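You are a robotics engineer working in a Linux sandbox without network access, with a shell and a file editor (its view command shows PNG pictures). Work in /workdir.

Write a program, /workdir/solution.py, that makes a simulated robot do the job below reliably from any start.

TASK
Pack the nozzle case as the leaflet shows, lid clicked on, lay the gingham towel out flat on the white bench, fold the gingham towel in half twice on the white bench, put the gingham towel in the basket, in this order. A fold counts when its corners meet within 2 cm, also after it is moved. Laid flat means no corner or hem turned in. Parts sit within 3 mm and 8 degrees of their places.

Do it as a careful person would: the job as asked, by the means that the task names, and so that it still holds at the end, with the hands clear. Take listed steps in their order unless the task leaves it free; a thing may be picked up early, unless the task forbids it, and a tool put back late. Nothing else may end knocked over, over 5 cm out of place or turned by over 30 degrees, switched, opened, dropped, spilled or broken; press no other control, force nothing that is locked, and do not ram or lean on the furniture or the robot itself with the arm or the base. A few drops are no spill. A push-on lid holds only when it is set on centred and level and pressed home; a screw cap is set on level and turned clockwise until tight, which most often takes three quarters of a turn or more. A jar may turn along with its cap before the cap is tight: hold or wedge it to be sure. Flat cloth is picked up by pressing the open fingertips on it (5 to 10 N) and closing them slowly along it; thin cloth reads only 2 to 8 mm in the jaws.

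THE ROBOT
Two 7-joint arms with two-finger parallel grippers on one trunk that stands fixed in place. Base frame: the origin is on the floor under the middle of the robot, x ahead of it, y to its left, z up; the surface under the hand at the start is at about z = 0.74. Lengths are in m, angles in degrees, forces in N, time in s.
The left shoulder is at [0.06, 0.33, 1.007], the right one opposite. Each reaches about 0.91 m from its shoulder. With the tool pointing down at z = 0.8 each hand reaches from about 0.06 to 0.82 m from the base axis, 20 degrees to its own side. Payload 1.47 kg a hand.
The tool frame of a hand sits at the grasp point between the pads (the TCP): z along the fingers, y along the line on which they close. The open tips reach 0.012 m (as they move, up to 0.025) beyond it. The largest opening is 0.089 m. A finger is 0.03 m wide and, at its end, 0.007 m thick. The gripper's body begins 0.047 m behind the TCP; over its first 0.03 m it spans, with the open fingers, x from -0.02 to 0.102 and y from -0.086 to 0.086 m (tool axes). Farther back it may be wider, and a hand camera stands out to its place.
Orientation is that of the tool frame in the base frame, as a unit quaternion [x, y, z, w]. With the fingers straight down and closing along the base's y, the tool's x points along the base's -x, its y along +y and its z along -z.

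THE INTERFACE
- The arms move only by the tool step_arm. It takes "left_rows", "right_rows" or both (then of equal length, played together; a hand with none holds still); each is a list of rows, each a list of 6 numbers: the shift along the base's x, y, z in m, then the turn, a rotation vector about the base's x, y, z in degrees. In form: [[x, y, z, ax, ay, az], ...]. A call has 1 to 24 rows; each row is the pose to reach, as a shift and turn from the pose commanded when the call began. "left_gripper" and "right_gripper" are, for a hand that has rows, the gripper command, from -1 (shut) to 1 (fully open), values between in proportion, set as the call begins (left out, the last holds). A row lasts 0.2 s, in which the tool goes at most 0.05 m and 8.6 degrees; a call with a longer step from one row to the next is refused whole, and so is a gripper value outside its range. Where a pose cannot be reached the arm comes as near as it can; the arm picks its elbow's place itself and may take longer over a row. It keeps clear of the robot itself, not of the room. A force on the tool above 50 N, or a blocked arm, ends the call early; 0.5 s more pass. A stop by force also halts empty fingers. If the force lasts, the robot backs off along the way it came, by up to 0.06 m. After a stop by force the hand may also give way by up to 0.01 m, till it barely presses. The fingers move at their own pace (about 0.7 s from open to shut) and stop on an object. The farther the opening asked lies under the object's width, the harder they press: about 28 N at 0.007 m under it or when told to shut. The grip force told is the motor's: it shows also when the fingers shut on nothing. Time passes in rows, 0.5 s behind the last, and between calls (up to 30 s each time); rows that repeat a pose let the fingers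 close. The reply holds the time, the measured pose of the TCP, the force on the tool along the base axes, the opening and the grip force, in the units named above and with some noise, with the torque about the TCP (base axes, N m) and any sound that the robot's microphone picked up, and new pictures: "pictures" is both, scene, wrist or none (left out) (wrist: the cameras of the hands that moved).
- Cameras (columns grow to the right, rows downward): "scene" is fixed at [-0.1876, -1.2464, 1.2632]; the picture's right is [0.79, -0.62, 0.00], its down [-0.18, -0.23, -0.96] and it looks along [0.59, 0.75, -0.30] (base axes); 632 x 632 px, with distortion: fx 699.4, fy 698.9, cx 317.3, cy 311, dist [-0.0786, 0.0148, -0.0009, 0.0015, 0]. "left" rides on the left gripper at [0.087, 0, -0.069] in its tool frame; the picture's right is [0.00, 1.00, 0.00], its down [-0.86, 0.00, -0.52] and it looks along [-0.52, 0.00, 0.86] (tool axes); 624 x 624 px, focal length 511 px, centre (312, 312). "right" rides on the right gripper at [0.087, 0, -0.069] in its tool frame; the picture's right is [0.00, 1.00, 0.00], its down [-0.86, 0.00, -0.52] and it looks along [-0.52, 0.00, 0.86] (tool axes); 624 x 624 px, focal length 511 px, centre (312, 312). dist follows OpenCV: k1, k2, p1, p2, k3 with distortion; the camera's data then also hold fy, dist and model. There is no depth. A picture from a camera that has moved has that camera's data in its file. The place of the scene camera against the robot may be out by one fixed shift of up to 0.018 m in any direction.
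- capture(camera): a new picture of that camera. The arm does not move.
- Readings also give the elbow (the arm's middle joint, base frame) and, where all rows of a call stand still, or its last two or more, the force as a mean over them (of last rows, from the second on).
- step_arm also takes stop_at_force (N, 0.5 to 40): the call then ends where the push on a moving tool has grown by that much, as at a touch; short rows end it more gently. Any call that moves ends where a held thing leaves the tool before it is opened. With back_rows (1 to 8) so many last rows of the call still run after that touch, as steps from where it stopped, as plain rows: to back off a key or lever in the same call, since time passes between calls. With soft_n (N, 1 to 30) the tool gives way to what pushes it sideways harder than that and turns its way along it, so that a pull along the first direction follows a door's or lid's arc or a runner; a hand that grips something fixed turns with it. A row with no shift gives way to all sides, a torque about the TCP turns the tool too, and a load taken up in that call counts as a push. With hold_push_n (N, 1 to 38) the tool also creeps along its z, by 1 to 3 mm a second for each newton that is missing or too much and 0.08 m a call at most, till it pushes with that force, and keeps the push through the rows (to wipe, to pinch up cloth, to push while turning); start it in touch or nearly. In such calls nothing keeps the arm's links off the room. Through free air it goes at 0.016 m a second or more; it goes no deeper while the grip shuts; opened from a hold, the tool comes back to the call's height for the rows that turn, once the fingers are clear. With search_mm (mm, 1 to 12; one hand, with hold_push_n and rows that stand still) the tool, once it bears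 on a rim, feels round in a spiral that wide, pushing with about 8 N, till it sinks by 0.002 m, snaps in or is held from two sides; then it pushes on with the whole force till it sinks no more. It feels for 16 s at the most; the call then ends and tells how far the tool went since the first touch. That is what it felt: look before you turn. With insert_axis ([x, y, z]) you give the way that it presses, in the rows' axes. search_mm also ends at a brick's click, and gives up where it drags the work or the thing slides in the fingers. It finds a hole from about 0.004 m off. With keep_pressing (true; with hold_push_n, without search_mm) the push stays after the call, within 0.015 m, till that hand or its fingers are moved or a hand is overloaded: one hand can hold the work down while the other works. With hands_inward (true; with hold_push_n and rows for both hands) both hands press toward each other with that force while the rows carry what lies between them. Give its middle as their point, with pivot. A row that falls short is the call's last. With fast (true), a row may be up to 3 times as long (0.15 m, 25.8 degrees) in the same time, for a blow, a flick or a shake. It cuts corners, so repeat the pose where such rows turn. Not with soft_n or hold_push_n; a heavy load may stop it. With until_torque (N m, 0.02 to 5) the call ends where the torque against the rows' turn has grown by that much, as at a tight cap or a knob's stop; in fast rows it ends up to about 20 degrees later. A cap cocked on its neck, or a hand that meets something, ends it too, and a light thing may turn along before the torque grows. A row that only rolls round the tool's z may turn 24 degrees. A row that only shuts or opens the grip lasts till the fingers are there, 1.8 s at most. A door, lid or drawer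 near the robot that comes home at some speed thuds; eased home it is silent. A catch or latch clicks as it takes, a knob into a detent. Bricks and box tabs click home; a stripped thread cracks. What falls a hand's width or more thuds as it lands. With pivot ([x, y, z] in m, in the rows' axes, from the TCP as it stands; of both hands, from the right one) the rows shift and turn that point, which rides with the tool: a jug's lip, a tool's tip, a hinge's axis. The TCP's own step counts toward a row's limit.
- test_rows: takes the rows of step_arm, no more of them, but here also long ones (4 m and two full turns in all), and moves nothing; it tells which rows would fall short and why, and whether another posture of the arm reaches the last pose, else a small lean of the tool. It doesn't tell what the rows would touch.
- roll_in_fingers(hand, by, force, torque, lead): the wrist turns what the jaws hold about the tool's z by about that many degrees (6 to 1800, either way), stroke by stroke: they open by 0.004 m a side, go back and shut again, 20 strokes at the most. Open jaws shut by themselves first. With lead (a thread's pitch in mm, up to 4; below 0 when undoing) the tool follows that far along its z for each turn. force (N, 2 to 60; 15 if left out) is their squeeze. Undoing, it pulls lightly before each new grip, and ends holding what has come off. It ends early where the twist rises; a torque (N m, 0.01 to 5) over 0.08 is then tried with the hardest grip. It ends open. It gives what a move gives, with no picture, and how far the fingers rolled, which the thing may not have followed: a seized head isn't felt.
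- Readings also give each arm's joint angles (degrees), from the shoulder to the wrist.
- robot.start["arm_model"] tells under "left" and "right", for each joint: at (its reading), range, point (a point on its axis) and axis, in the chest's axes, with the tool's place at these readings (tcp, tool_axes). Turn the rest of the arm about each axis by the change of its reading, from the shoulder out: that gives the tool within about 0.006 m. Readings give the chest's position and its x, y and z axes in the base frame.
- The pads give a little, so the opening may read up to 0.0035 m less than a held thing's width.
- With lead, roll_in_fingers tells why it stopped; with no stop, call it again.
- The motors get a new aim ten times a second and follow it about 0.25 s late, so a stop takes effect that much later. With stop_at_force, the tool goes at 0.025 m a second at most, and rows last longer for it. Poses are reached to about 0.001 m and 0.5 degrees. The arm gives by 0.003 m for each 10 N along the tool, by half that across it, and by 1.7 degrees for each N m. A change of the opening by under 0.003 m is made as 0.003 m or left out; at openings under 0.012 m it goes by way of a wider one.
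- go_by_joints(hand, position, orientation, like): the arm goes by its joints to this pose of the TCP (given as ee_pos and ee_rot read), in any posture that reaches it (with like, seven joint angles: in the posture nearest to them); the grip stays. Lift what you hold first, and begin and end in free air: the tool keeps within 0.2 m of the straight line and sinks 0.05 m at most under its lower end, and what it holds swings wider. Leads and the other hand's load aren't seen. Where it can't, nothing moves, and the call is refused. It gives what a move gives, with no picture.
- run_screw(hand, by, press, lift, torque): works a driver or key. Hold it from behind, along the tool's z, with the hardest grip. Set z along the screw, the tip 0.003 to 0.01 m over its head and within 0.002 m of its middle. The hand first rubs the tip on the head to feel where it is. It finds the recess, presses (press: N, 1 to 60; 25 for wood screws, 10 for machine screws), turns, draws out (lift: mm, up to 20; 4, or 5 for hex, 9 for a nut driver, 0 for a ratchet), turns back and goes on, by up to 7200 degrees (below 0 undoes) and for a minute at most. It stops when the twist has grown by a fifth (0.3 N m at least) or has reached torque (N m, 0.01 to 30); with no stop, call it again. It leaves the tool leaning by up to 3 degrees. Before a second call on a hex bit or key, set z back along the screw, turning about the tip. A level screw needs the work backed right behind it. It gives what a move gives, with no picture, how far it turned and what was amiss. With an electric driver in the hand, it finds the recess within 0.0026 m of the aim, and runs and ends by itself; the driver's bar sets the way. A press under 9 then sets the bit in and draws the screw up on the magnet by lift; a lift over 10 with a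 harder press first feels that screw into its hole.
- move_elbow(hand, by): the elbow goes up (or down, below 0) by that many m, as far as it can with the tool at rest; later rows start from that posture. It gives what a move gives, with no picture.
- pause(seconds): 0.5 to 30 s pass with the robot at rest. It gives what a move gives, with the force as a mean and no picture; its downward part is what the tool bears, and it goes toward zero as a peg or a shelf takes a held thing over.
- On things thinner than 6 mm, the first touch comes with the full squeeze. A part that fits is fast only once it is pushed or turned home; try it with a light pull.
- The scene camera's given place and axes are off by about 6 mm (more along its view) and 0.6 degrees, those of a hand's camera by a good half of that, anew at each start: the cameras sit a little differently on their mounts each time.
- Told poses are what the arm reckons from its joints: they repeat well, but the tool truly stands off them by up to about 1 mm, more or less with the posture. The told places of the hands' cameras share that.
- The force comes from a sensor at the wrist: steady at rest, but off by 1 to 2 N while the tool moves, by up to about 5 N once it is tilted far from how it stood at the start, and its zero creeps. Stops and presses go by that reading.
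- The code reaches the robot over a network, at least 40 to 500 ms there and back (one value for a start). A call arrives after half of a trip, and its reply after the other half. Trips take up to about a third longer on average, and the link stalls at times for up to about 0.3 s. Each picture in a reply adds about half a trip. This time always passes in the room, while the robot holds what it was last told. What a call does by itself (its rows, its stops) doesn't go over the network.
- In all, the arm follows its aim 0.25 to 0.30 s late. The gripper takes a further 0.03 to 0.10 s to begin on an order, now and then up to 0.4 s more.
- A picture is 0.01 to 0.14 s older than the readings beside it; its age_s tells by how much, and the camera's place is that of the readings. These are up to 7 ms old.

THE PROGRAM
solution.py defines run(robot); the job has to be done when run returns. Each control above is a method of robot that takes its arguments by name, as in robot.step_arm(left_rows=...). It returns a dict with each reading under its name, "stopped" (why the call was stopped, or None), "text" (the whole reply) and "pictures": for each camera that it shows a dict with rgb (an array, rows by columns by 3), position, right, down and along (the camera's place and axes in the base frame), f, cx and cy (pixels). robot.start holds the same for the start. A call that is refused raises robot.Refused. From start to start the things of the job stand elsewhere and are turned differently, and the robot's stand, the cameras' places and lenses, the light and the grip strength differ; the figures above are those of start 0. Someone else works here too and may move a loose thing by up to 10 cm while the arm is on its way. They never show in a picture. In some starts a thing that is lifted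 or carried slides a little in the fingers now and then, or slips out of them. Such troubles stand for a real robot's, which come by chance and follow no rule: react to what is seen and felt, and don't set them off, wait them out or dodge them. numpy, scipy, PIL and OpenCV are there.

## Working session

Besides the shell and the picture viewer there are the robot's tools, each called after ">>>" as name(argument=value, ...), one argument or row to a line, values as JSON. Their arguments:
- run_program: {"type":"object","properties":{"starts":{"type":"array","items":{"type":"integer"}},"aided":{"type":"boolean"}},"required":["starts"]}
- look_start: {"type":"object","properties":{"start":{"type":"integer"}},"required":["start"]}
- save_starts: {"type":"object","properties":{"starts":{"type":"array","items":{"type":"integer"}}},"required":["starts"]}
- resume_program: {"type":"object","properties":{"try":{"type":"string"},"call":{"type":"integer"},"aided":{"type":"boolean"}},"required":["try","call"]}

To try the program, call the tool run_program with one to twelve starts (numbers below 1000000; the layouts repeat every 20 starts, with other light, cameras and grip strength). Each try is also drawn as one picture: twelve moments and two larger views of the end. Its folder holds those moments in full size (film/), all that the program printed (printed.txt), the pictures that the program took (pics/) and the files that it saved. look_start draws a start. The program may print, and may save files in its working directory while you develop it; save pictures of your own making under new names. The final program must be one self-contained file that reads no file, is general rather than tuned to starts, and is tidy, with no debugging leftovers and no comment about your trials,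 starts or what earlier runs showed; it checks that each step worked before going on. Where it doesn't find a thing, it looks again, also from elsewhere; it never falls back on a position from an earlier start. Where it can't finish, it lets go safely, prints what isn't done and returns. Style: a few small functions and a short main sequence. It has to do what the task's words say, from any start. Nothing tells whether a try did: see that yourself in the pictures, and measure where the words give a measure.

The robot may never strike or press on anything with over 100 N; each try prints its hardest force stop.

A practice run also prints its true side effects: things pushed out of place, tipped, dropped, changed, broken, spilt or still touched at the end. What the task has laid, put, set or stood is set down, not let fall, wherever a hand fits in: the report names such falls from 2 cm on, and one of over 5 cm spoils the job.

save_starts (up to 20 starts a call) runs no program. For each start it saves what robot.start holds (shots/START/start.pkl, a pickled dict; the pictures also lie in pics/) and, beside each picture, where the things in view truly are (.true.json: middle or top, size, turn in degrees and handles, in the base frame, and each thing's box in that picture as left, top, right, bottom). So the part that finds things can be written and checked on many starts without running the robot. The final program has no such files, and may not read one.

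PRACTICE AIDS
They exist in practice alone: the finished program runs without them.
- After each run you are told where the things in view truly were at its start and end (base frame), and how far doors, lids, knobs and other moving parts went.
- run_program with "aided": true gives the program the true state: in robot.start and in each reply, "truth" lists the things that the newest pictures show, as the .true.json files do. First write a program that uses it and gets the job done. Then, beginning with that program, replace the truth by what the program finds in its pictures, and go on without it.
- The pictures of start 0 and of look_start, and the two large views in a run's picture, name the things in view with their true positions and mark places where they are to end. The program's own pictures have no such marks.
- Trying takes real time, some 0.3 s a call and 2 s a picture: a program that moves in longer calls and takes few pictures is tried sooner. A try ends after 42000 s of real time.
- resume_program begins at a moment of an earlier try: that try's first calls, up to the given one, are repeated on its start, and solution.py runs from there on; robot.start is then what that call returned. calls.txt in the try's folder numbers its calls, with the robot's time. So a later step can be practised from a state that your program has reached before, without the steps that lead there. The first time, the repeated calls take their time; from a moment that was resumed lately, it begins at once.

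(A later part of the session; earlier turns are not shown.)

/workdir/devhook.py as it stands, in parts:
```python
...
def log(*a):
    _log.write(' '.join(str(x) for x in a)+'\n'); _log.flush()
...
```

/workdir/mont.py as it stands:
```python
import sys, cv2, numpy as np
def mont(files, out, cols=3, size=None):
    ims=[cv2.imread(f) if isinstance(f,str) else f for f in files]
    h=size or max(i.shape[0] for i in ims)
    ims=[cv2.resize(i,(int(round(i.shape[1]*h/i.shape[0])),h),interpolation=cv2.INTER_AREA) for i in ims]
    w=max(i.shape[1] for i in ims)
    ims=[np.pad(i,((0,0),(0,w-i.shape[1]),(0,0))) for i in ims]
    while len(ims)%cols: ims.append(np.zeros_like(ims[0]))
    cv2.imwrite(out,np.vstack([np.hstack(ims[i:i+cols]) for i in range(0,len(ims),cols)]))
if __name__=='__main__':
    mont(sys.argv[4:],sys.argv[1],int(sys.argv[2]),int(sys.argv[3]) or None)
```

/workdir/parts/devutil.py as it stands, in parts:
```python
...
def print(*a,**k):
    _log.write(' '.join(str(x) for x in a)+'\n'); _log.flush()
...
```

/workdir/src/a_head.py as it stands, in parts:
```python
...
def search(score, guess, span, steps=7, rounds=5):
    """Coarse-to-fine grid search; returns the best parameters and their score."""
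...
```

View /workdir/v/a.png

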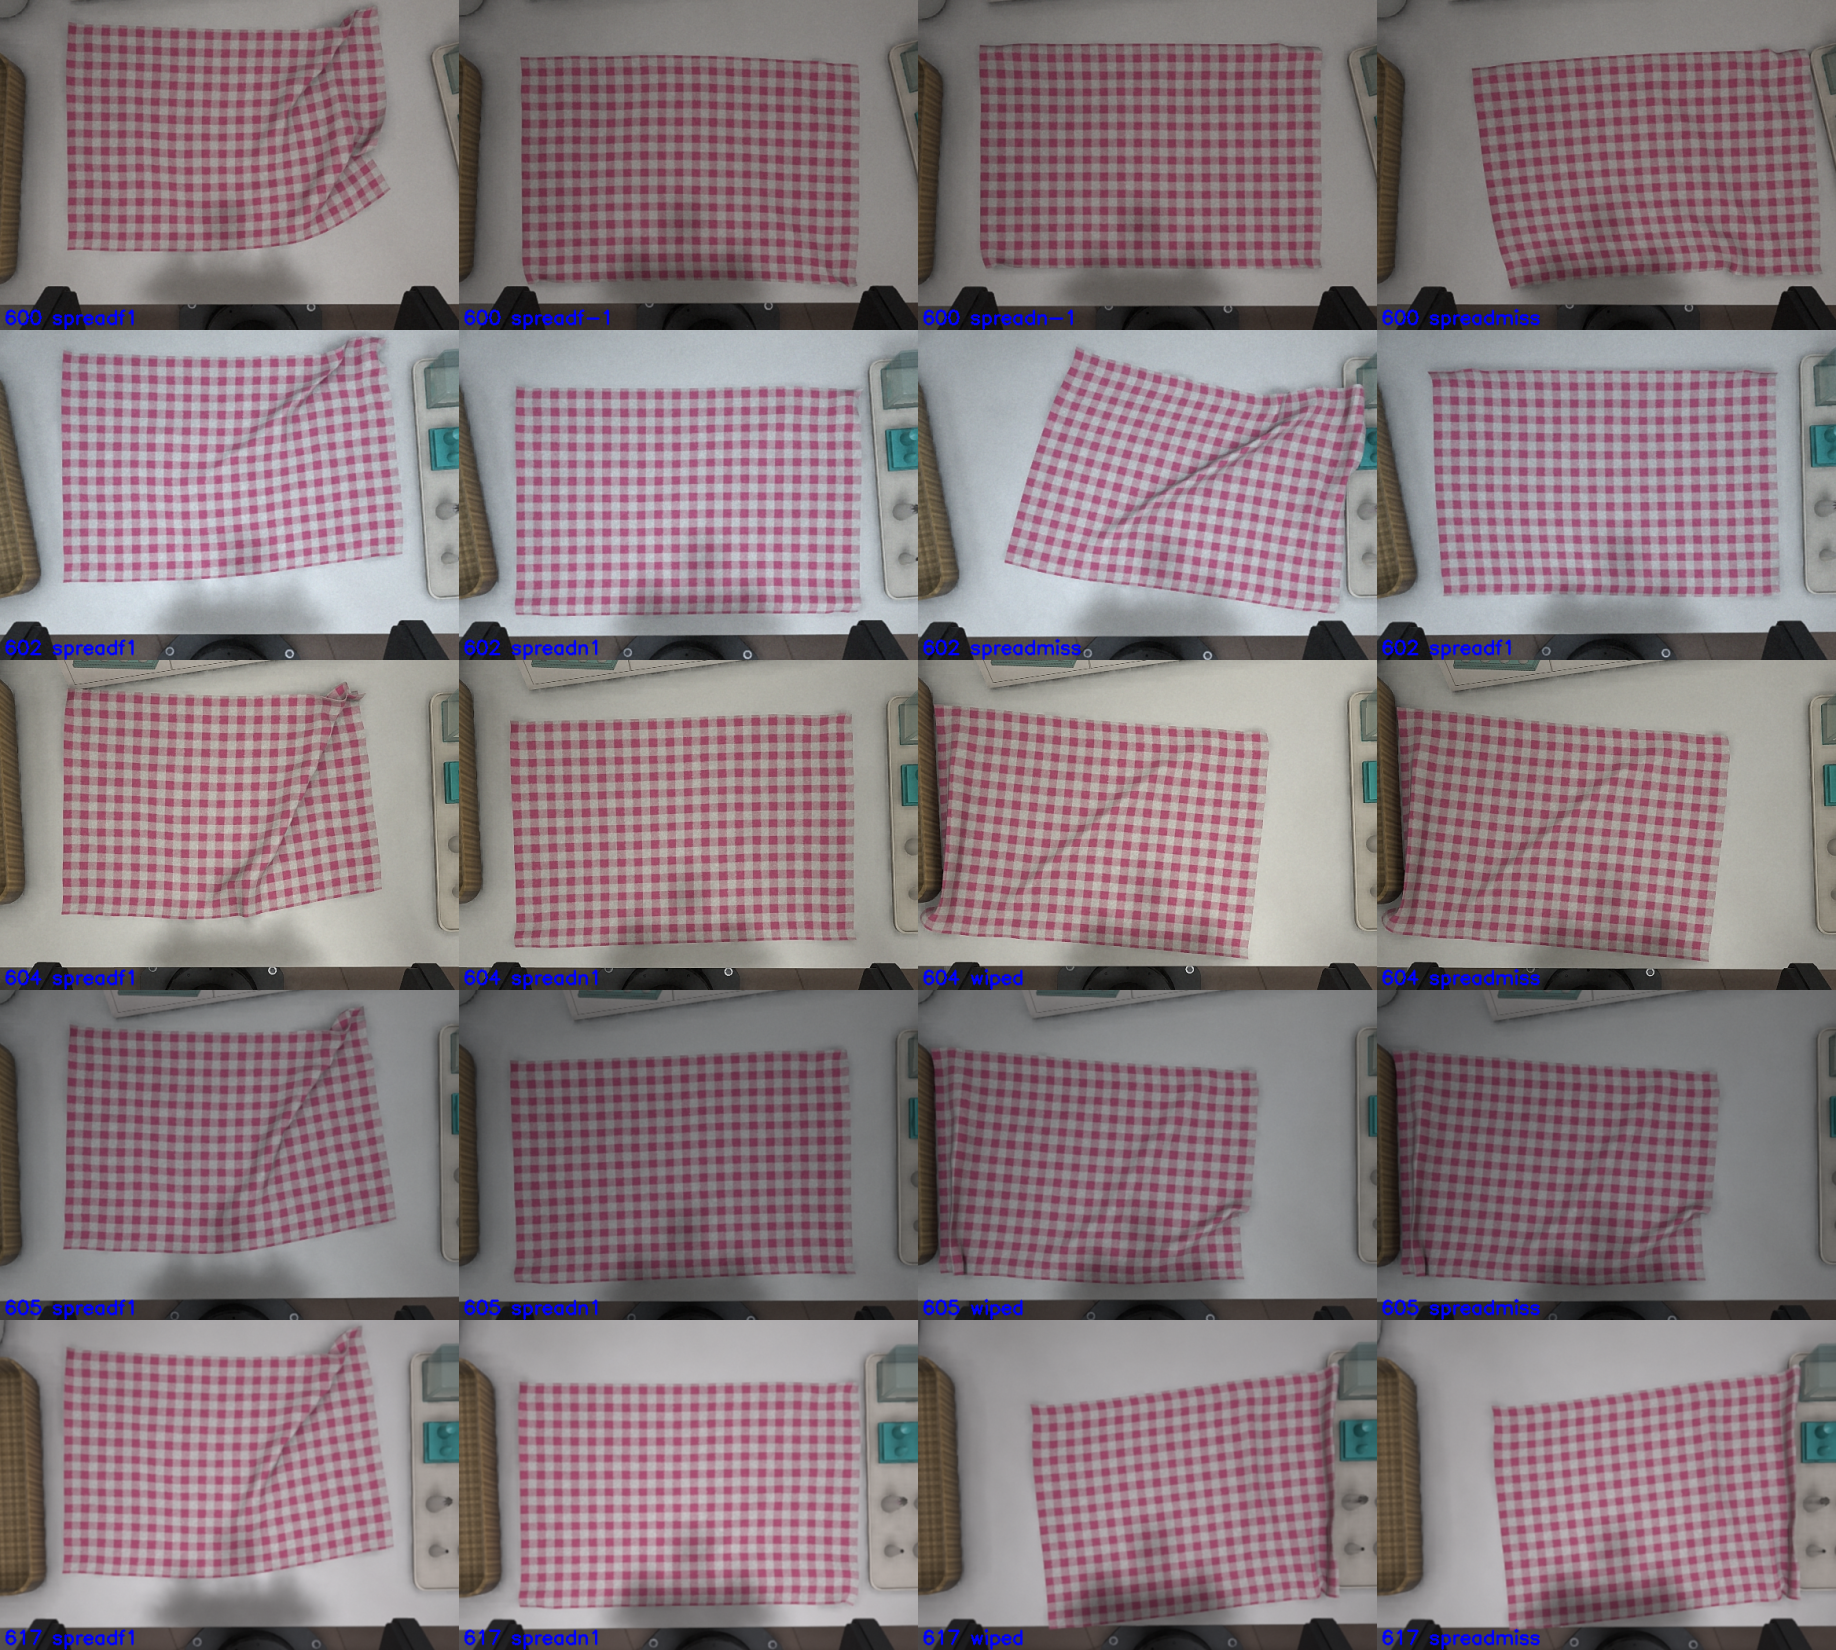

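View /workdir/v/b.png

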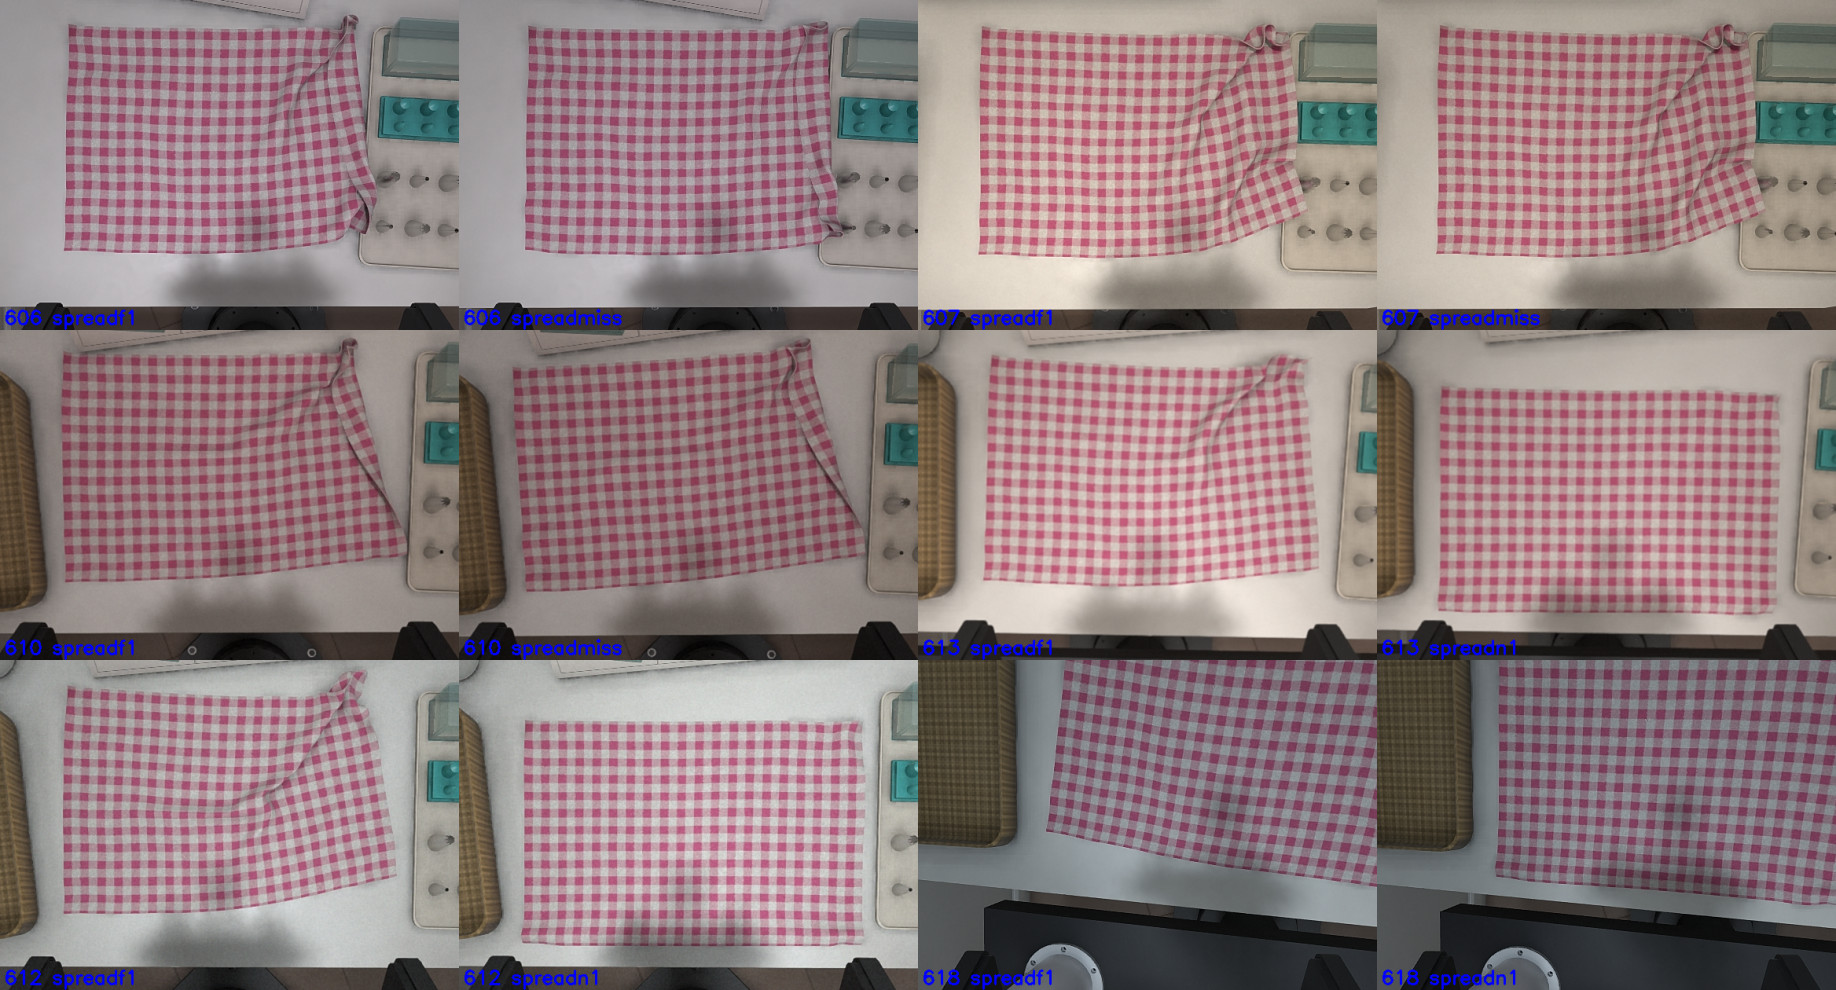

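```bash
cd /workdir && cat > sumfold.py <<'E'
import sys,re,ast,glob,numpy as np
# per stage: corner mismatch for fold order B
def fmt(v): return '('+' '.join('%d'%round(x) for x in v)+')'
for d in sorted(glob.glob(f'runs/{sys.argv[1]}_*')):
    L=open(d+'/log.txt').read().split('\n'); C=None; out=[]; tag=None; on=False
    def show(tag):
        if C is None: return
        if '1' in tag: out.append(f'\n    {tag} c0-c1{fmt(C[0]-C[1])} c3-c2{fmt(C[3]-C[2])} z{top:.0f}')
        else: out.append(f'\n    {tag} '+''.join(fmt(c) for c in C-np.r_[C.mean(0)[:2],740])+f' max{max(np.linalg.norm((p-q)[:2]) for p in C for q in C):.0f} z{top:.0f}')
    for i,l in enumerate(L):
        m=re.search(r'TRUE towel (\[\[.*\]\]) top (\S+)',l)
        if m: C,top=np.array(ast.literal_eval(m[1]))*1000,(float(m[2])-.74)*1000
        if tag and 'TRUE' not in l: show(tag); tag=None
        if l.startswith('SCENE'):
            t=l.split('_')[-1]
            if 'pinched' in t: on=True
            if on and not t.startswith('pinched1') and not t.startswith('pinched2'): tag=t
        elif l.startswith('STATE') and on: show(l.split()[1]); out.append(' '.join(l.split()[2:]).replace(', ',' '))
        elif 'w0.000' in l and 'hold_push' in l and '> ' not in l: last='s'+'/'.join(re.findall(r' o(\d\S+)',l))
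        elif l.startswith(('VAR','SETBACK','MISS')) and on: out.append(l[:50])
        if l.startswith('SCENE') and 'pinched' in l: out.append(last)
    if on: print(d[5:],*out)
E
python3 sumfold.py 016; grep -h "^BENCH" runs/016_start*/log.txt | sed 's/np.float64//g' | cut -c1-70 | tr '\n' ' '; grep free_bench runs/016_start60[67]/log.txt
R=runs/016_start614; ls $R | grep png | tail -22 | tr '\n' ' '; python3 mont.py v/a.png 4 470 $(ls $R/0*.png | tail -20 | grep -v -e hang1 -e look_around| head -16)
```

```text
016_start612 s2.4/2.9 
    hang1 c0-c1(-13 -7 4) c3-c2(-21 -8 -2) z258 
    laid1 c0-c1(-17 -11 -2) c3-c2(0 -9 0) z20 
    fold1 c0-c1(-17 -12 -2) c3-c2(0 -8 0) z15 [318 236 309 233] [3 1 10 5] 0.509 SETBACK missed the towel 
    setback (-12 -145 1)(4 -134 3)(4 144 1)(6 135 1) max289 z20
016_start614 s2.8/2.5 
    hang1 c0-c1(-36 -12 -2) c3-c2(-38 -4 -4) z260 
    laid1 c0-c1(-9 -10 1) c3-c2(-12 -18 -9) z21 
    fold1 c0-c1(-8 -10 1) c3-c2(-12 -18 -9) z15 [317 226 314 234] [4 2 8 6] 0.504 s4.5/4.5 
    hang2 (14 2 24)(10 6 30)(-26 4 33)(2 -10 31) max40 z184 
    laid2 (15 2 9)(10 6 11)(-27 2 8)(1 -10 10) max42 z29 
    fold2 (16 3 10)(10 7 11)(-28 1 7)(2 -10 10) max43 z20 [231 156 230 160] [8 4 4 5] 0.254 VAR 0.045 0.008 -1 s10.9 
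    pinched3 (15 2 8)(10 6 10)(-26 2 10)(1 -10 10) max41 z20 
    hang3 (-28 -38 57)(0 -36 78)(20 22 6)(8 51 16) max96 z308 
    hang3 (-28 -26 6)(-12 -70 6)(24 32 6)(16 64 17) max137 z58 
    basket (-28 -26 6)(-12 -69 6)(24 31 6)(16 65 17) max137 z57 
016_start618 s3.2/2.9 
    hang1 c0-c1(23 12 -6) c3-c2(20 12 -2) z258 
    laid1 c0-c1(11 10 -2) c3-c2(6 11 12) z19 
    fold1 c0-c1(11 10 -2) c3-c2(6 11 12) z16 [309 233 311 235] [2 5 7 2] 0.506 s3.6/4.3 
    hang2 (31 -76 23)(47 68 10)(-75 78 2)(-4 -70 26) max187 z182 
    laid2 (-4 -86 1)(74 66 5)(-60 85 1)(-9 -66 1) max180 z34 
    fold2 (-6 -86 1)(74 64 6)(-59 86 1)(-10 -65 1) max180 z37 [236 155 279 140] [21 1 4 30] 0.308 VAR 0.05 0.017 1 s4.3 
    pinched3 (-15 -86 3)(78 67 6)(-57 85 1)(-6 -67 1) max179 z36 
    hang3 (11 57 275)(13 -152 1)(-53 -103 1)(30 199 101) max351 z305 
    hang3 (-103 74 6)(49 -147 1)(-15 -96 1)(70 168 41) max316 z70 
    basket (-105 70 6)(47 -151 1)(-17 -100 1)(75 181 14) max333 z61 
BENCH Bench(front=(0.24966666500342935), middle=(0.06193377592459226)) BENCH Bench(front=(0.29695194873018593), middle=(0.0014821747318434775 BENCH Bench(front=(0.24512894971231522), middle=(-0.055905366234853704 BENCH Bench(front=(0.2921639528682747), middle=(0.006977232684423129)) BENCH Bench(front=(0.24961302352490092), middle=(0.07717074348946423)) BENCH Bench(front=(0.24828017379019976), middle=(0.051386194625819226) BENCH Bench(front=(0.2953623735291876), middle=(0.0711706339018442)) BENCH Bench(front=(0.34844917943720466), middle=(0.00860354578941852)) BENCH Bench(front=(0.19672155948502515), middle=(-0.016635418381630074 BENCH Bench(front=(0.3958860145123647), middle=(0.0991895065678822)) BENCH Bench(front=(0.29847499373952135), middle=(0.07829316830485061)) BENCH Bench(front=(0.19651217353909467), middle=(0.1398144257452179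)) runs/016_start606/log.txt:  > free_bench () = (0.2494 0.0906)
runs/016_start606/log.txt:  > free_bench () = (0.2487 0.1614)
runs/016_start606/log.txt:  > free_bench () = (0.3628 0.0483)
runs/016_start606/log.txt:  > free_bench () = (0.2496 0.0772)
runs/016_start607/log.txt:  > free_bench () = (0.2478 0.0867)
runs/016_start607/log.txt:  > free_bench () = (0.2460 0.1190)
runs/016_start607/log.txt:  > free_bench () = (0.3550 0.0079)
runs/016_start607/log.txt:  > free_bench () = (0.2483 0.0514)
001_left_overview.png 002_left_overview.png 003_left_overview.png 004_left_overview.png 005_left_overview.png 006_left_overview.png 007_scene_pinched1.png 008_scene_hang1.png 009_scene_laid1.png 010_left_overview.png 011_scene_pinched2.png 012_scene_hang2.png 013_scene_laid2.png 014_left_look_around.png 015_left_overview.png 016_scene_pinched3.png 017_scene_hang3.png 018_scene_hang3.png 019_left_body.png film.png 
```

View /workdir/v/a.png

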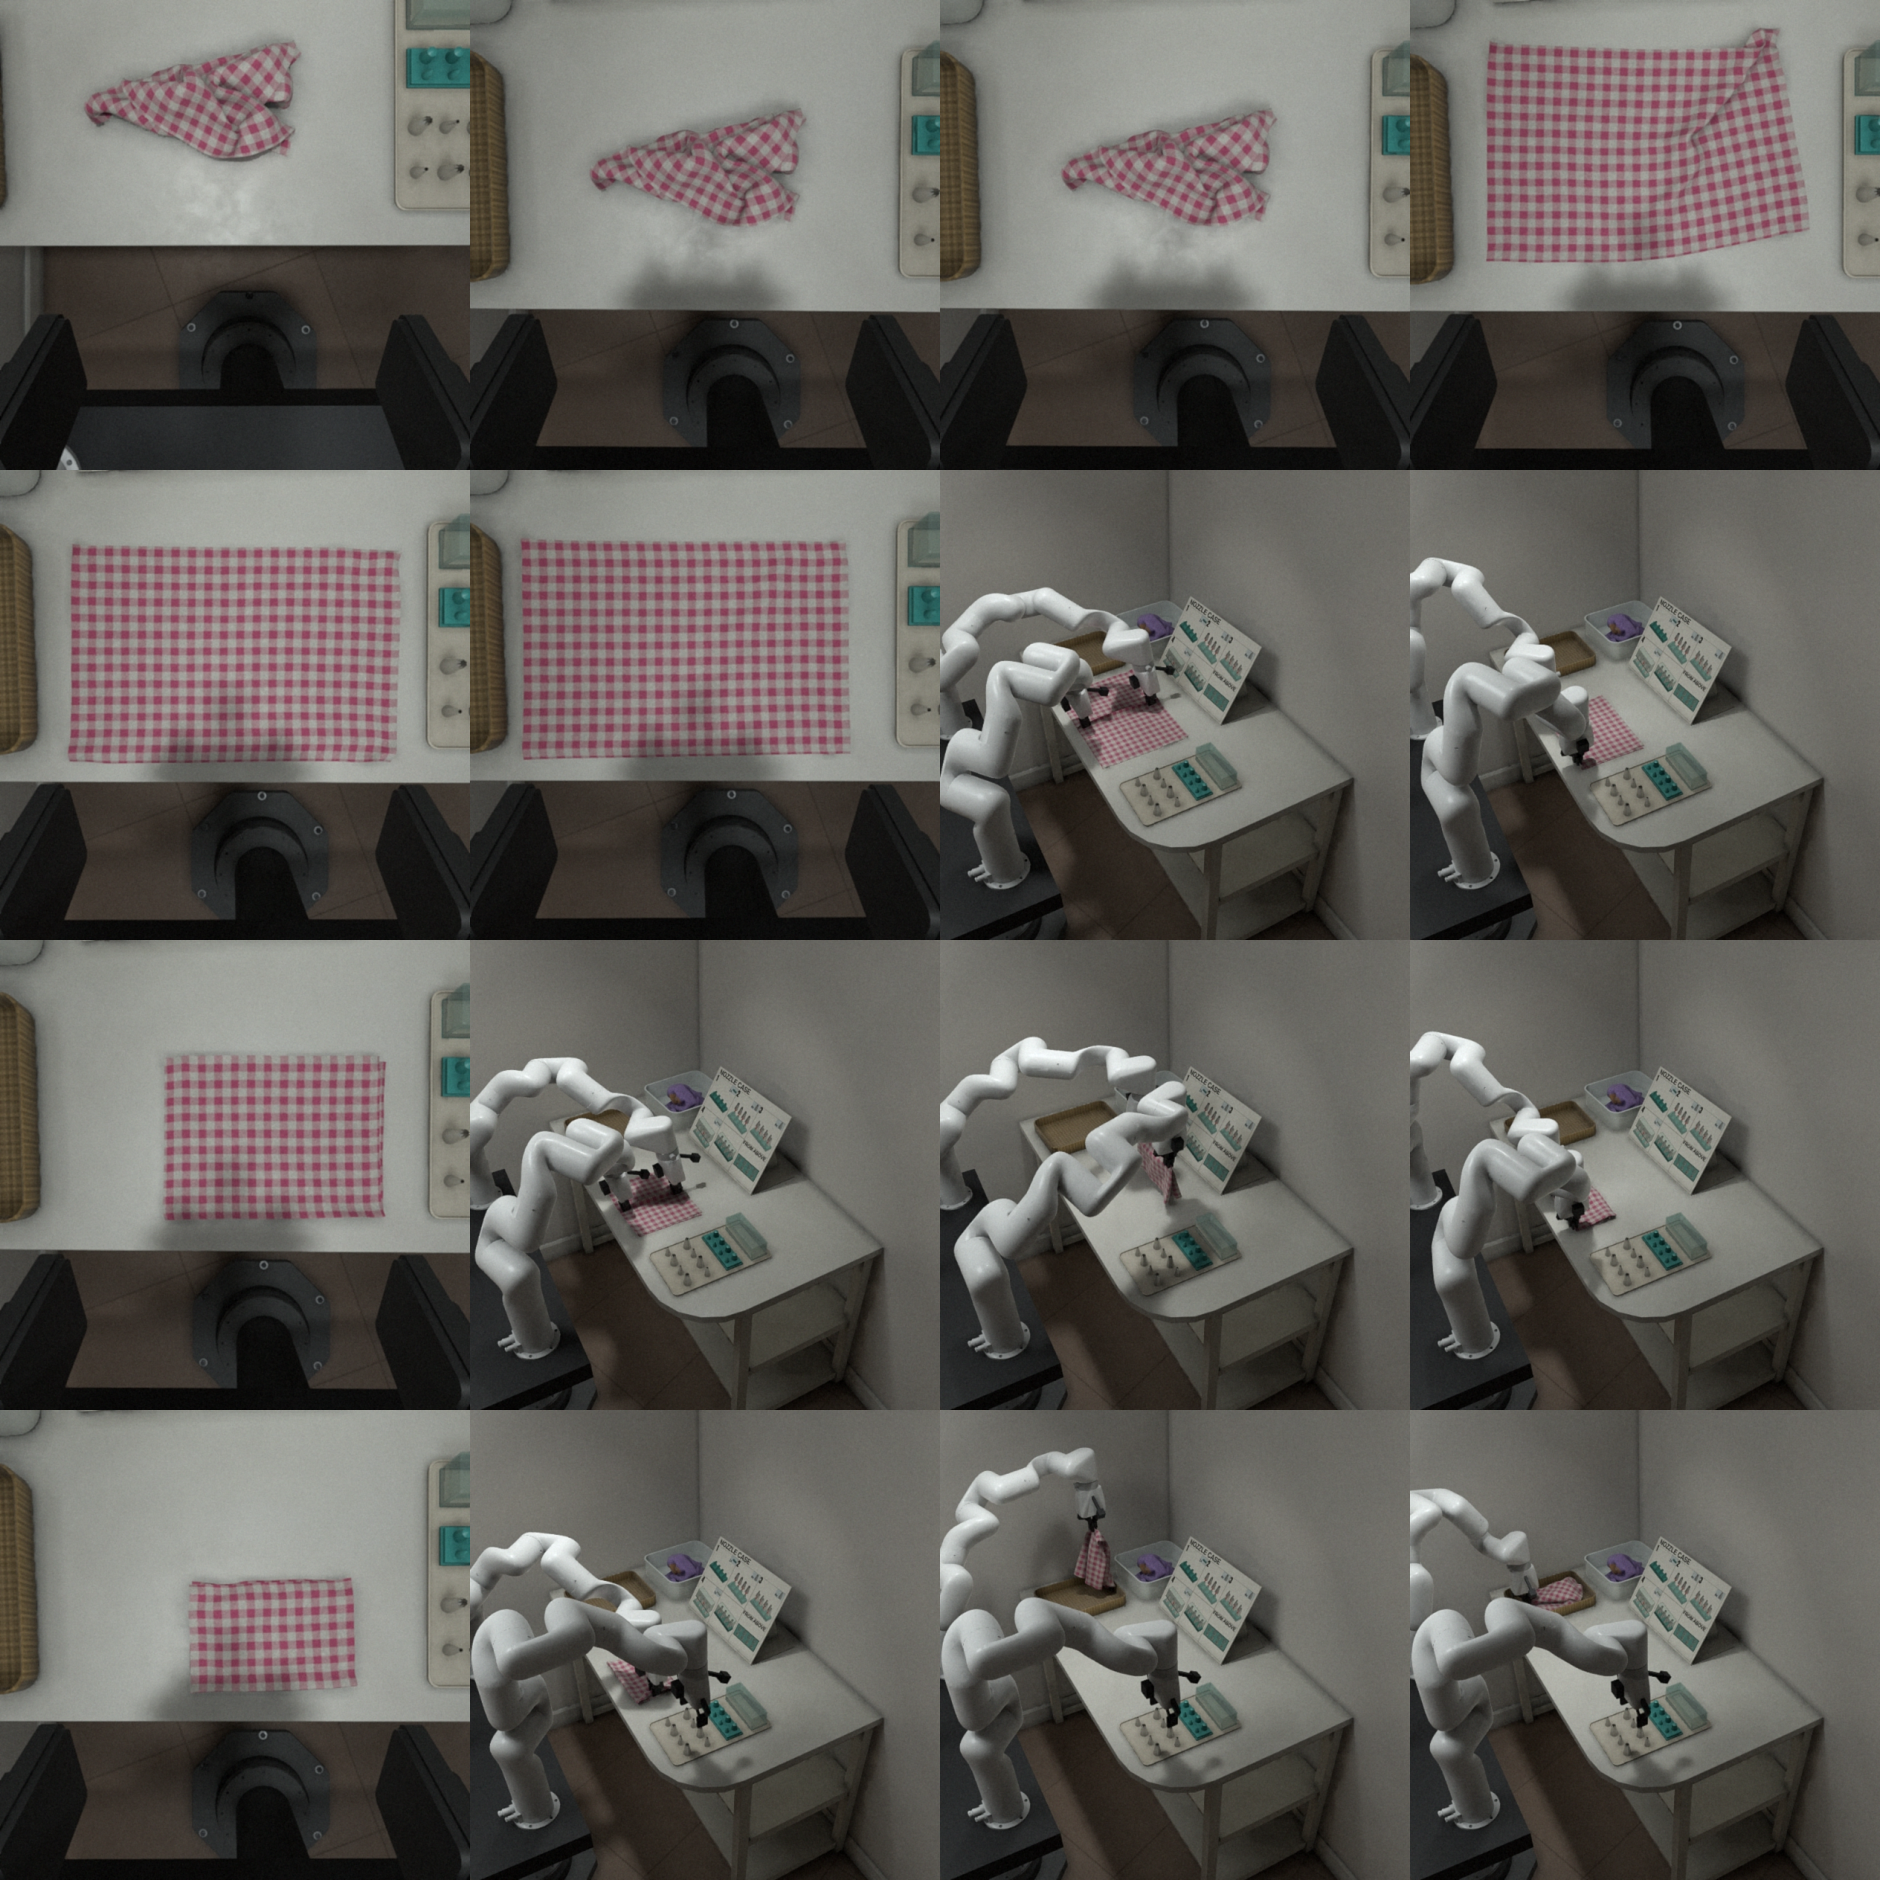

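```bash
cd /workdir && ls && wc -l src/*.py && cat src/a_head.py src/b_arms.py
```

```text
build.py
crop.py
dev.py
devhook.py
exp1.py
exp2.py
exp3.py
exp6.py
exp7.py
exp9.py
layouts.pkl
m_c3.py
m_cloth.py
m_cloth2.py
m_dry.py
m_noz.py
mont.py
parts
pics
runs
shots
solution.py
src
src_bak_015
start0
sumcloth.py
sumfold.py
sumlog.py
sumnoz.py
t_cal.py
t_cal2.py
t_case.py
t_fake.py
t_held0.py
t_held1.py
t_held2.py
t_lid.py
t_noz0.py
t_noz1.py
t_noz2.py
t_noz3.py
t_over.py
t_r.py
t_r2.py
t_r3.py
t_r4.py
t_see.py
t_see2.py
t_see3.py
t_see4.py
t_see5.py
t_see6.py
t_tip.py
v
   78 src/a_head.py
  114 src/b_arms.py
  271 src/c_case.py
   94 src/d_see.py
  212 src/e_towel.py
  769 total
"""Packs the nozzle case, then spreads the gingham towel, folds it twice and lays it in the basket."""
from collections import namedtuple
from itertools import product

import cv2
import numpy as np
from scipy.ndimage import map_coordinates
from scipy.spatial.transform import Rotation

BENCH = 0.74
WIDE = 0.089
BOTH, LEFT, RIGHT = ("left", "right"), ("left",), ("right",)
SHOULDER = {"left": np.array([0.06, 0.33, 1.007]), "right": np.array([0.06, -0.33, 1.007])}
MOUNT = np.array([0.0, -0.0388, -0.104])


class Setback(Exception):
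    """A step did not go as planned; the caller looks again and tries anew."""


# ---------------------------------------------------------------- geometry

def unit(angle):
    return np.stack([np.cos(np.radians(angle)), np.sin(np.radians(angle))], -1)


def heading(v):
    return np.degrees(np.arctan2(v[1], v[0]))


def wrap(angle, about=0.0, period=360.0):
    return about + (angle - about + period / 2) % period - period / 2


def at_height(xy, z):
    return np.concatenate([xy, np.broadcast_to(z, np.shape(xy)[:-1])[..., None]], -1)


def pose(xy, z, yaw=180.0, pitch=0.0):
    """Tool pose; the camera faces towards yaw, and a pitch of -31 makes it look straight down."""
    return np.array([xy[0], xy[1], z, yaw, pitch, 0.0])


def overhead(xy, z):
    """The pose in which the hand's camera looks at a point of the bench from this height, straight down if it can."""
    slant = np.clip((0.45 - xy[0]) * 200, 0, 31) * (z < 1.2)
    ahead = (z - BENCH) * np.tan(np.radians(slant))
    p = pose(np.add(xy, [ahead, 0]), z, 180, slant - 31)
    return p - np.r_[rotation(p).apply([0.087, 0, -0.069]), 0, 0, 0]


def rotation(p):
    return Rotation.from_euler("ZYX", [p[3], -p[4], p[5]], degrees=True) * Rotation.from_quat([0, 1, 0, 0])


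def leaned(hand, p):
    """The pose with the tool leaned as far as the arm needs to reach out to it, or to stay unfolded near its base."""
    out = p[:2] - SHOULDER[hand][:2]
    for lean in np.arange(0, 50, 2) * np.sign(np.linalg.norm(out) - 0.3):
        q = p + np.r_[0, 0, 0, 0, lean * unit(heading(out) - p[3])]
        along = rotation(q).apply([0, 0, 1])
        wrist = q[:3] - 0.247 * along - SHOULDER[hand]
        stretch = np.hypot(wrist @ along, np.linalg.norm(np.cross(wrist, along)) - 0.076)
        if stretch < 0.63 and (p[2] < 0.9 or np.linalg.norm(wrist[:2]) > 0.26):
            break
    return q


def search(score, guess, span, steps=7, rounds=5):
    """Coarse-to-fine grid search; returns the best parameters and their score."""
    grid = np.array(list(product(np.linspace(-1, 1, steps), repeat=len(guess))))
    for level in range(rounds):
        tries = guess + grid * span * (2.5 / steps) ** level
        scores = score(tries)
        guess = tries[np.argmax(scores)]
    return guess, scores.max()


# ---------------------------------------------------------------- cameras and arms

class View:
    """One picture of a hand camera, which stands off the TCP by mount (in the camera's axes)."""

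    def __init__(self, picture, tcp, mount):
        self.rgb = picture["rgb"].astype(np.float32)
        self.grey = self.rgb.mean(2)
        self.axes = np.array([picture["right"], picture["down"], picture["along"]])
        self.position = tcp + mount @ self.axes
        self.f, self.centre = picture["f"], np.array([picture["cx"], picture["cy"]]) - 0.5

    def project(self, points):
        local = (points - self.position) @ self.axes.T
        return self.f * local[..., :2] / np.maximum(local[..., 2:], 1e-3) + self.centre

    def sees(self, points, margin=0):
        return np.all(np.abs(self.project(points) - self.centre) < self.centre - margin, -1)

    def sample(self, image, points):
        pixels = self.project(points)
        return map_coordinates(image, [pixels[..., 1], pixels[..., 0]], order=1, mode="nearest")

    def on_plane(self, pixels, z):
        rays = at_height((pixels - self.centre) / self.f, 1.0) @ self.axes
        return self.position[:2] + rays[..., :2] * (z - self.position[2]) / np.minimum(rays[..., 2:], -1e-3)


def fit_mount(picture, tcp, turn):
    """Where the hand's camera really sits, from the outline of the wide open fingers."""
    view, along = View(picture, tcp, MOUNT), np.linspace(0.15, 0.9, 12)[:, None]
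    edge = np.array([-0.015, 0.045, 0.012]) + np.vstack([along * [0.03, 0, 0], along * [0, 0, -0.012]])
    edge = np.vstack([edge, edge * [1, -1, 1]])
    outward = np.tile(np.repeat([[0, 0, 1.0], [-1, 0, 0]], 12, 0), (2, 1))
    points = np.array([tcp + turn.apply(edge + outward * d / 1000) for d in (0.4, 1.2, 4, -0.4, -1.2, -4)])
    dark = np.median(view.sample(view.grey, tcp + turn.apply(edge * [0.3, 1, 0])))
    light = np.clip((view.grey - dark) / (dark + 30), 0.2, 1.2)

    def score(mounts):
        values = view.sample(light, points - ((mounts - MOUNT) @ view.axes)[:, None, None])
        return (values[:, :3] - values[:, 3:]).mean((1, 2))
    return search(score, MOUNT, np.array([0.008, 0.008, 0.014]), steps=9)


class Arms:
    """Absolute poses and calibrated pictures on top of the robot's relative rows."""

    def __init__(self, robot):
        self.robot, self.last = robot, robot.start
        self.yaw = {"left": 180 + self.last["left_joint angles"][6], "right": 180 - self.last["right_joint angles"][6]}
        self.mount = {hand: (MOUNT, 0.0) for hand in BOTH}
        for hand in BOTH:
            if hand in self.last["pictures"]:
                self.view(hand)

    def at(self, hand):
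        turn = Rotation.from_quat(self.last[hand + "_ee_rot"]) * Rotation.from_quat([0, 1, 0, 0]).inv()
        yaw, pitch, roll = turn.as_euler("ZYX", degrees=True)
        return np.r_[self.last[hand + "_ee_pos"], wrap(yaw, self.yaw[hand]), -pitch, roll]

    def opening(self, hand):
        return self.last[hand + "_opening"]

    def view(self, hand):
        picture, here = self.last["pictures"][hand], self.at(hand)
        if self.opening(hand) > WIDE - 0.001 and self.mount[hand][1] < 0.9:
            self.mount[hand] = max(self.mount[hand], fit_mount(picture, here[:3], rotation(here)), key=lambda m: m[1])
        return View(picture, here[:3], self.mount[hand][0])

    def look(self, hand):
        self.hold([hand], pictures="wrist")
        return self.view(hand)

    def play(self, rows, width=None, **options):
        """Plays equally long lists of poses; tells whether a touch that was asked for ended them."""
        for first in range(0, len(next(iter(rows.values()))), 24):
            call = dict(options)
            for hand, poses in rows.items():
                here, part = self.at(hand), poses[first:first + 24]
                call[hand + "_rows"] = [
                    np.r_[p[:3] - here[:3], (rotation(p) * rotation(here).inv()).as_rotvec(degrees=True)].tolist()
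                    for p in part]
                if width is not None:
                    call[hand + "_gripper"] = float(np.clip(2 * width / WIDE - 1, -1, 1))
            self.last = self.robot.step_arm(**call)
            self.yaw.update({hand: self.at(hand)[3] for hand in rows})
            stop = self.last["stopped"]
            if stop and "stop_at_force" in options and "changed by" in stop:
                return True
            if stop:
                raise Setback(stop)
            off = max(np.linalg.norm(self.at(h)[:3] - poses[first:first + 24][-1][:3]) for h, poses in rows.items())
            if off > 0.015 and "hold_push_n" not in options:
                raise Setback("a pose was out of reach")
        return False

    def move(self, paths, step=0.048, rest=0, **options):
        """Moves one or both hands in straight lines through a pose or a list of poses."""
        ways = {h: [self.at(h)] + [leaned(h, p) for p in np.atleast_2d(path)] for h, path in paths.items()}
        rows = {hand: [] for hand in ways}
        for leg in range(1, len(next(iter(ways.values())))):
            spans = [way[leg] - way[leg - 1] for way in ways.values()]
            count = max(max(np.linalg.norm(s[:3]) / step, np.linalg.norm(s[3:]) / 7.0) for s in spans)
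            for hand, way in ways.items():
                rows[hand] += list(np.linspace(way[leg - 1], way[leg], max(int(np.ceil(count)), 1) + 1)[1:])
        return self.play({hand: r + r[-1:] * rest for hand, r in rows.items()}, **options)

    def rise(self, hands, by, **options):
        return self.move({hand: self.at(hand) + [0, 0, by, 0, 0, 0] for hand in hands}, **options)

    def hold(self, hands, rows=1, **options):
        return self.play({hand: [self.at(hand)] * rows for hand in hands}, **options)
```

```bash
cd /workdir && cat src/d_see.py
```

```text
# ---------------------------------------------------------------- seeing the bench, the towel and the basket

TOWEL = np.array([0.473, 0.312])
BASKET, RIM = np.array([0.231, 0.306]), 0.785
Bench = namedtuple("Bench", "front middle")


def disc(mm):
    return cv2.getStructuringElement(cv2.MORPH_ELLIPSE, (2 * mm + 1, 2 * mm + 1))


class Plan:
    """A view redrawn from straight above, one pixel a millimetre, with x down the rows."""

    def __init__(self, view, centre=None, half=(300, 330), z=BENCH + 0.002):
        self.origin = (view.position[:2] + [0.04, 0] if centre is None else centre) - np.array(half) / 1000
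        points = at_height(self.origin + np.mgrid[:2 * half[0] + 1, :2 * half[1] + 1].transpose(1, 2, 0) / 1000, z)
        white = np.median(view.rgb[view.grey > np.percentile(view.grey, 85)], 0)
        rgb = cv2.remap(view.rgb / white, np.float32(view.project(points)), None, cv2.INTER_LINEAR, borderValue=(0.7,) * 3)
        red, green, blue = np.log(cv2.GaussianBlur(rgb, (0, 0), 1) + 0.06).transpose(2, 0, 1)
        self.grey, self.brown = (red + green + blue) / 3, green - blue
        self.pink = np.minimum(red - green, (red + 2 * blue) / 3 - green + 0.03)

    def towel(self):
        red = cv2.dilate(cv2.erode(np.uint8(self.pink > 0.26), disc(1)), disc(22))
        return cv2.morphologyEx(red * (self.pink > 0.075), cv2.MORPH_CLOSE, disc(14))

    def outline(self, mask):
        """The outline of the largest patch of a mask, in the base frame; None if there is none to speak of."""
        outlines = cv2.findContours(np.uint8(mask), cv2.RETR_EXTERNAL, cv2.CHAIN_APPROX_NONE)[0]
        outlines = [outline for outline in outlines if cv2.contourArea(outline) > 0.01 * mask.size]
        return self.origin + max(outlines, key=cv2.contourArea)[:, 0, ::-1] / 1000 if outlines else None


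def free_bench(view):
    """The bench's front edge and the middle of the free space around the towel; None without the towel."""
    plan = Plan(view)
    towel = plan.towel()
    if plan.outline(towel) is None:
        return None
    middle = int(np.nonzero(towel)[1].mean())
    profile = np.median(np.exp(plan.grey[:, max(middle - 120, 0):middle + 120]), 1)
    front = np.argmax(profile[6:350] - profile[:344]) + 3
    grey = cv2.GaussianBlur(plan.grey, (0, 0), 1)
    edges = (np.abs(2 * grey - np.roll(grey, 4, 1) - np.roll(grey, -4, 1)) > 0.12) > cv2.dilate(towel, disc(25))
    taken = np.r_[0, np.flatnonzero(edges[front + 40:front + 340].sum(0) > 8), len(grey.T)]
    return Bench(*plan.origin + [front / 1000, (taken[taken <= middle].max() + taken[taken > middle].min()) / 2000])


def find_basket(view):
    """The middle of the basket and the heading of its length; None unless all of it is seen."""
    plan = Plan(view, z=RIM)
    outline = plan.outline(cv2.morphologyEx(np.uint8(plan.brown > 0.2), cv2.MORPH_OPEN, disc(2)))
    if outline is not None:
        centre, size, angle = cv2.minAreaRect(np.float32(outline))
        if np.all(np.abs(np.sort(size) - BASKET) < 0.015):
            return np.r_[centre, wrap(angle + 90 * (size[0] < size[1]), period=180)]


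Shape = namedtuple("Shape", "corners sides blunt area")


def towel_shape(view, z=BENCH + 0.002):
    """The towel's corners (near left, near right, far right, far left), the sides after them and how blunt they are."""
    plan = Plan(view, z=z)
    outline = plan.outline(plan.towel())
    if outline is None:
        return None
    outwards = wrap(cv2.minAreaRect(np.float32(outline))[2], period=90) + np.array([135, 225, 315, 45])
    corners = outline[np.argmax(outline @ unit(outwards).T, 0)]
    blunt = []
    for corner, outward in zip(corners, outwards):
        around = outline[np.linalg.norm(outline - corner, axis=1) < 0.06] - corner
        blunt.append((around @ unit(outward + np.array([-45, 45])).T).max(0).sum() / np.sqrt(2))
    sides = np.linalg.norm(np.roll(corners, -1, 0) - corners, axis=1)
    return Shape(corners, sides, np.array(blunt), cv2.contourArea(np.float32(outline)) / TOWEL.prod())


def corner_shift(close, corner, outward):
    """How far a corner of the towel lies off its expected place in a close view; None if it is not there."""
    plan = Plan(close, corner, (60, 60))
    outline = plan.outline(plan.towel())
    if outline is not None:
        out = (outline - corner) @ unit(outward) - np.maximum(np.linalg.norm(outline - corner, axis=1) - 0.03, 0) / 2
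        shift = outline[out > out.max() - 0.0015].mean(0) - corner
        return shift if np.linalg.norm(shift) < 0.025 else None


def weave_shift(close, far, spot):
    """How far the checks at a spot of a far view lie off it in a close view; None unless the two agree."""
    fit = cv2.matchTemplate(Plan(close, spot, (41, 41)).pink, Plan(far, spot, (30, 30)).pink, cv2.TM_CCOEFF_NORMED)
    return (np.array(np.unravel_index(fit.argmax(), fit.shape)) - 11) / 1000 if fit.max() > 0.7 else None
```

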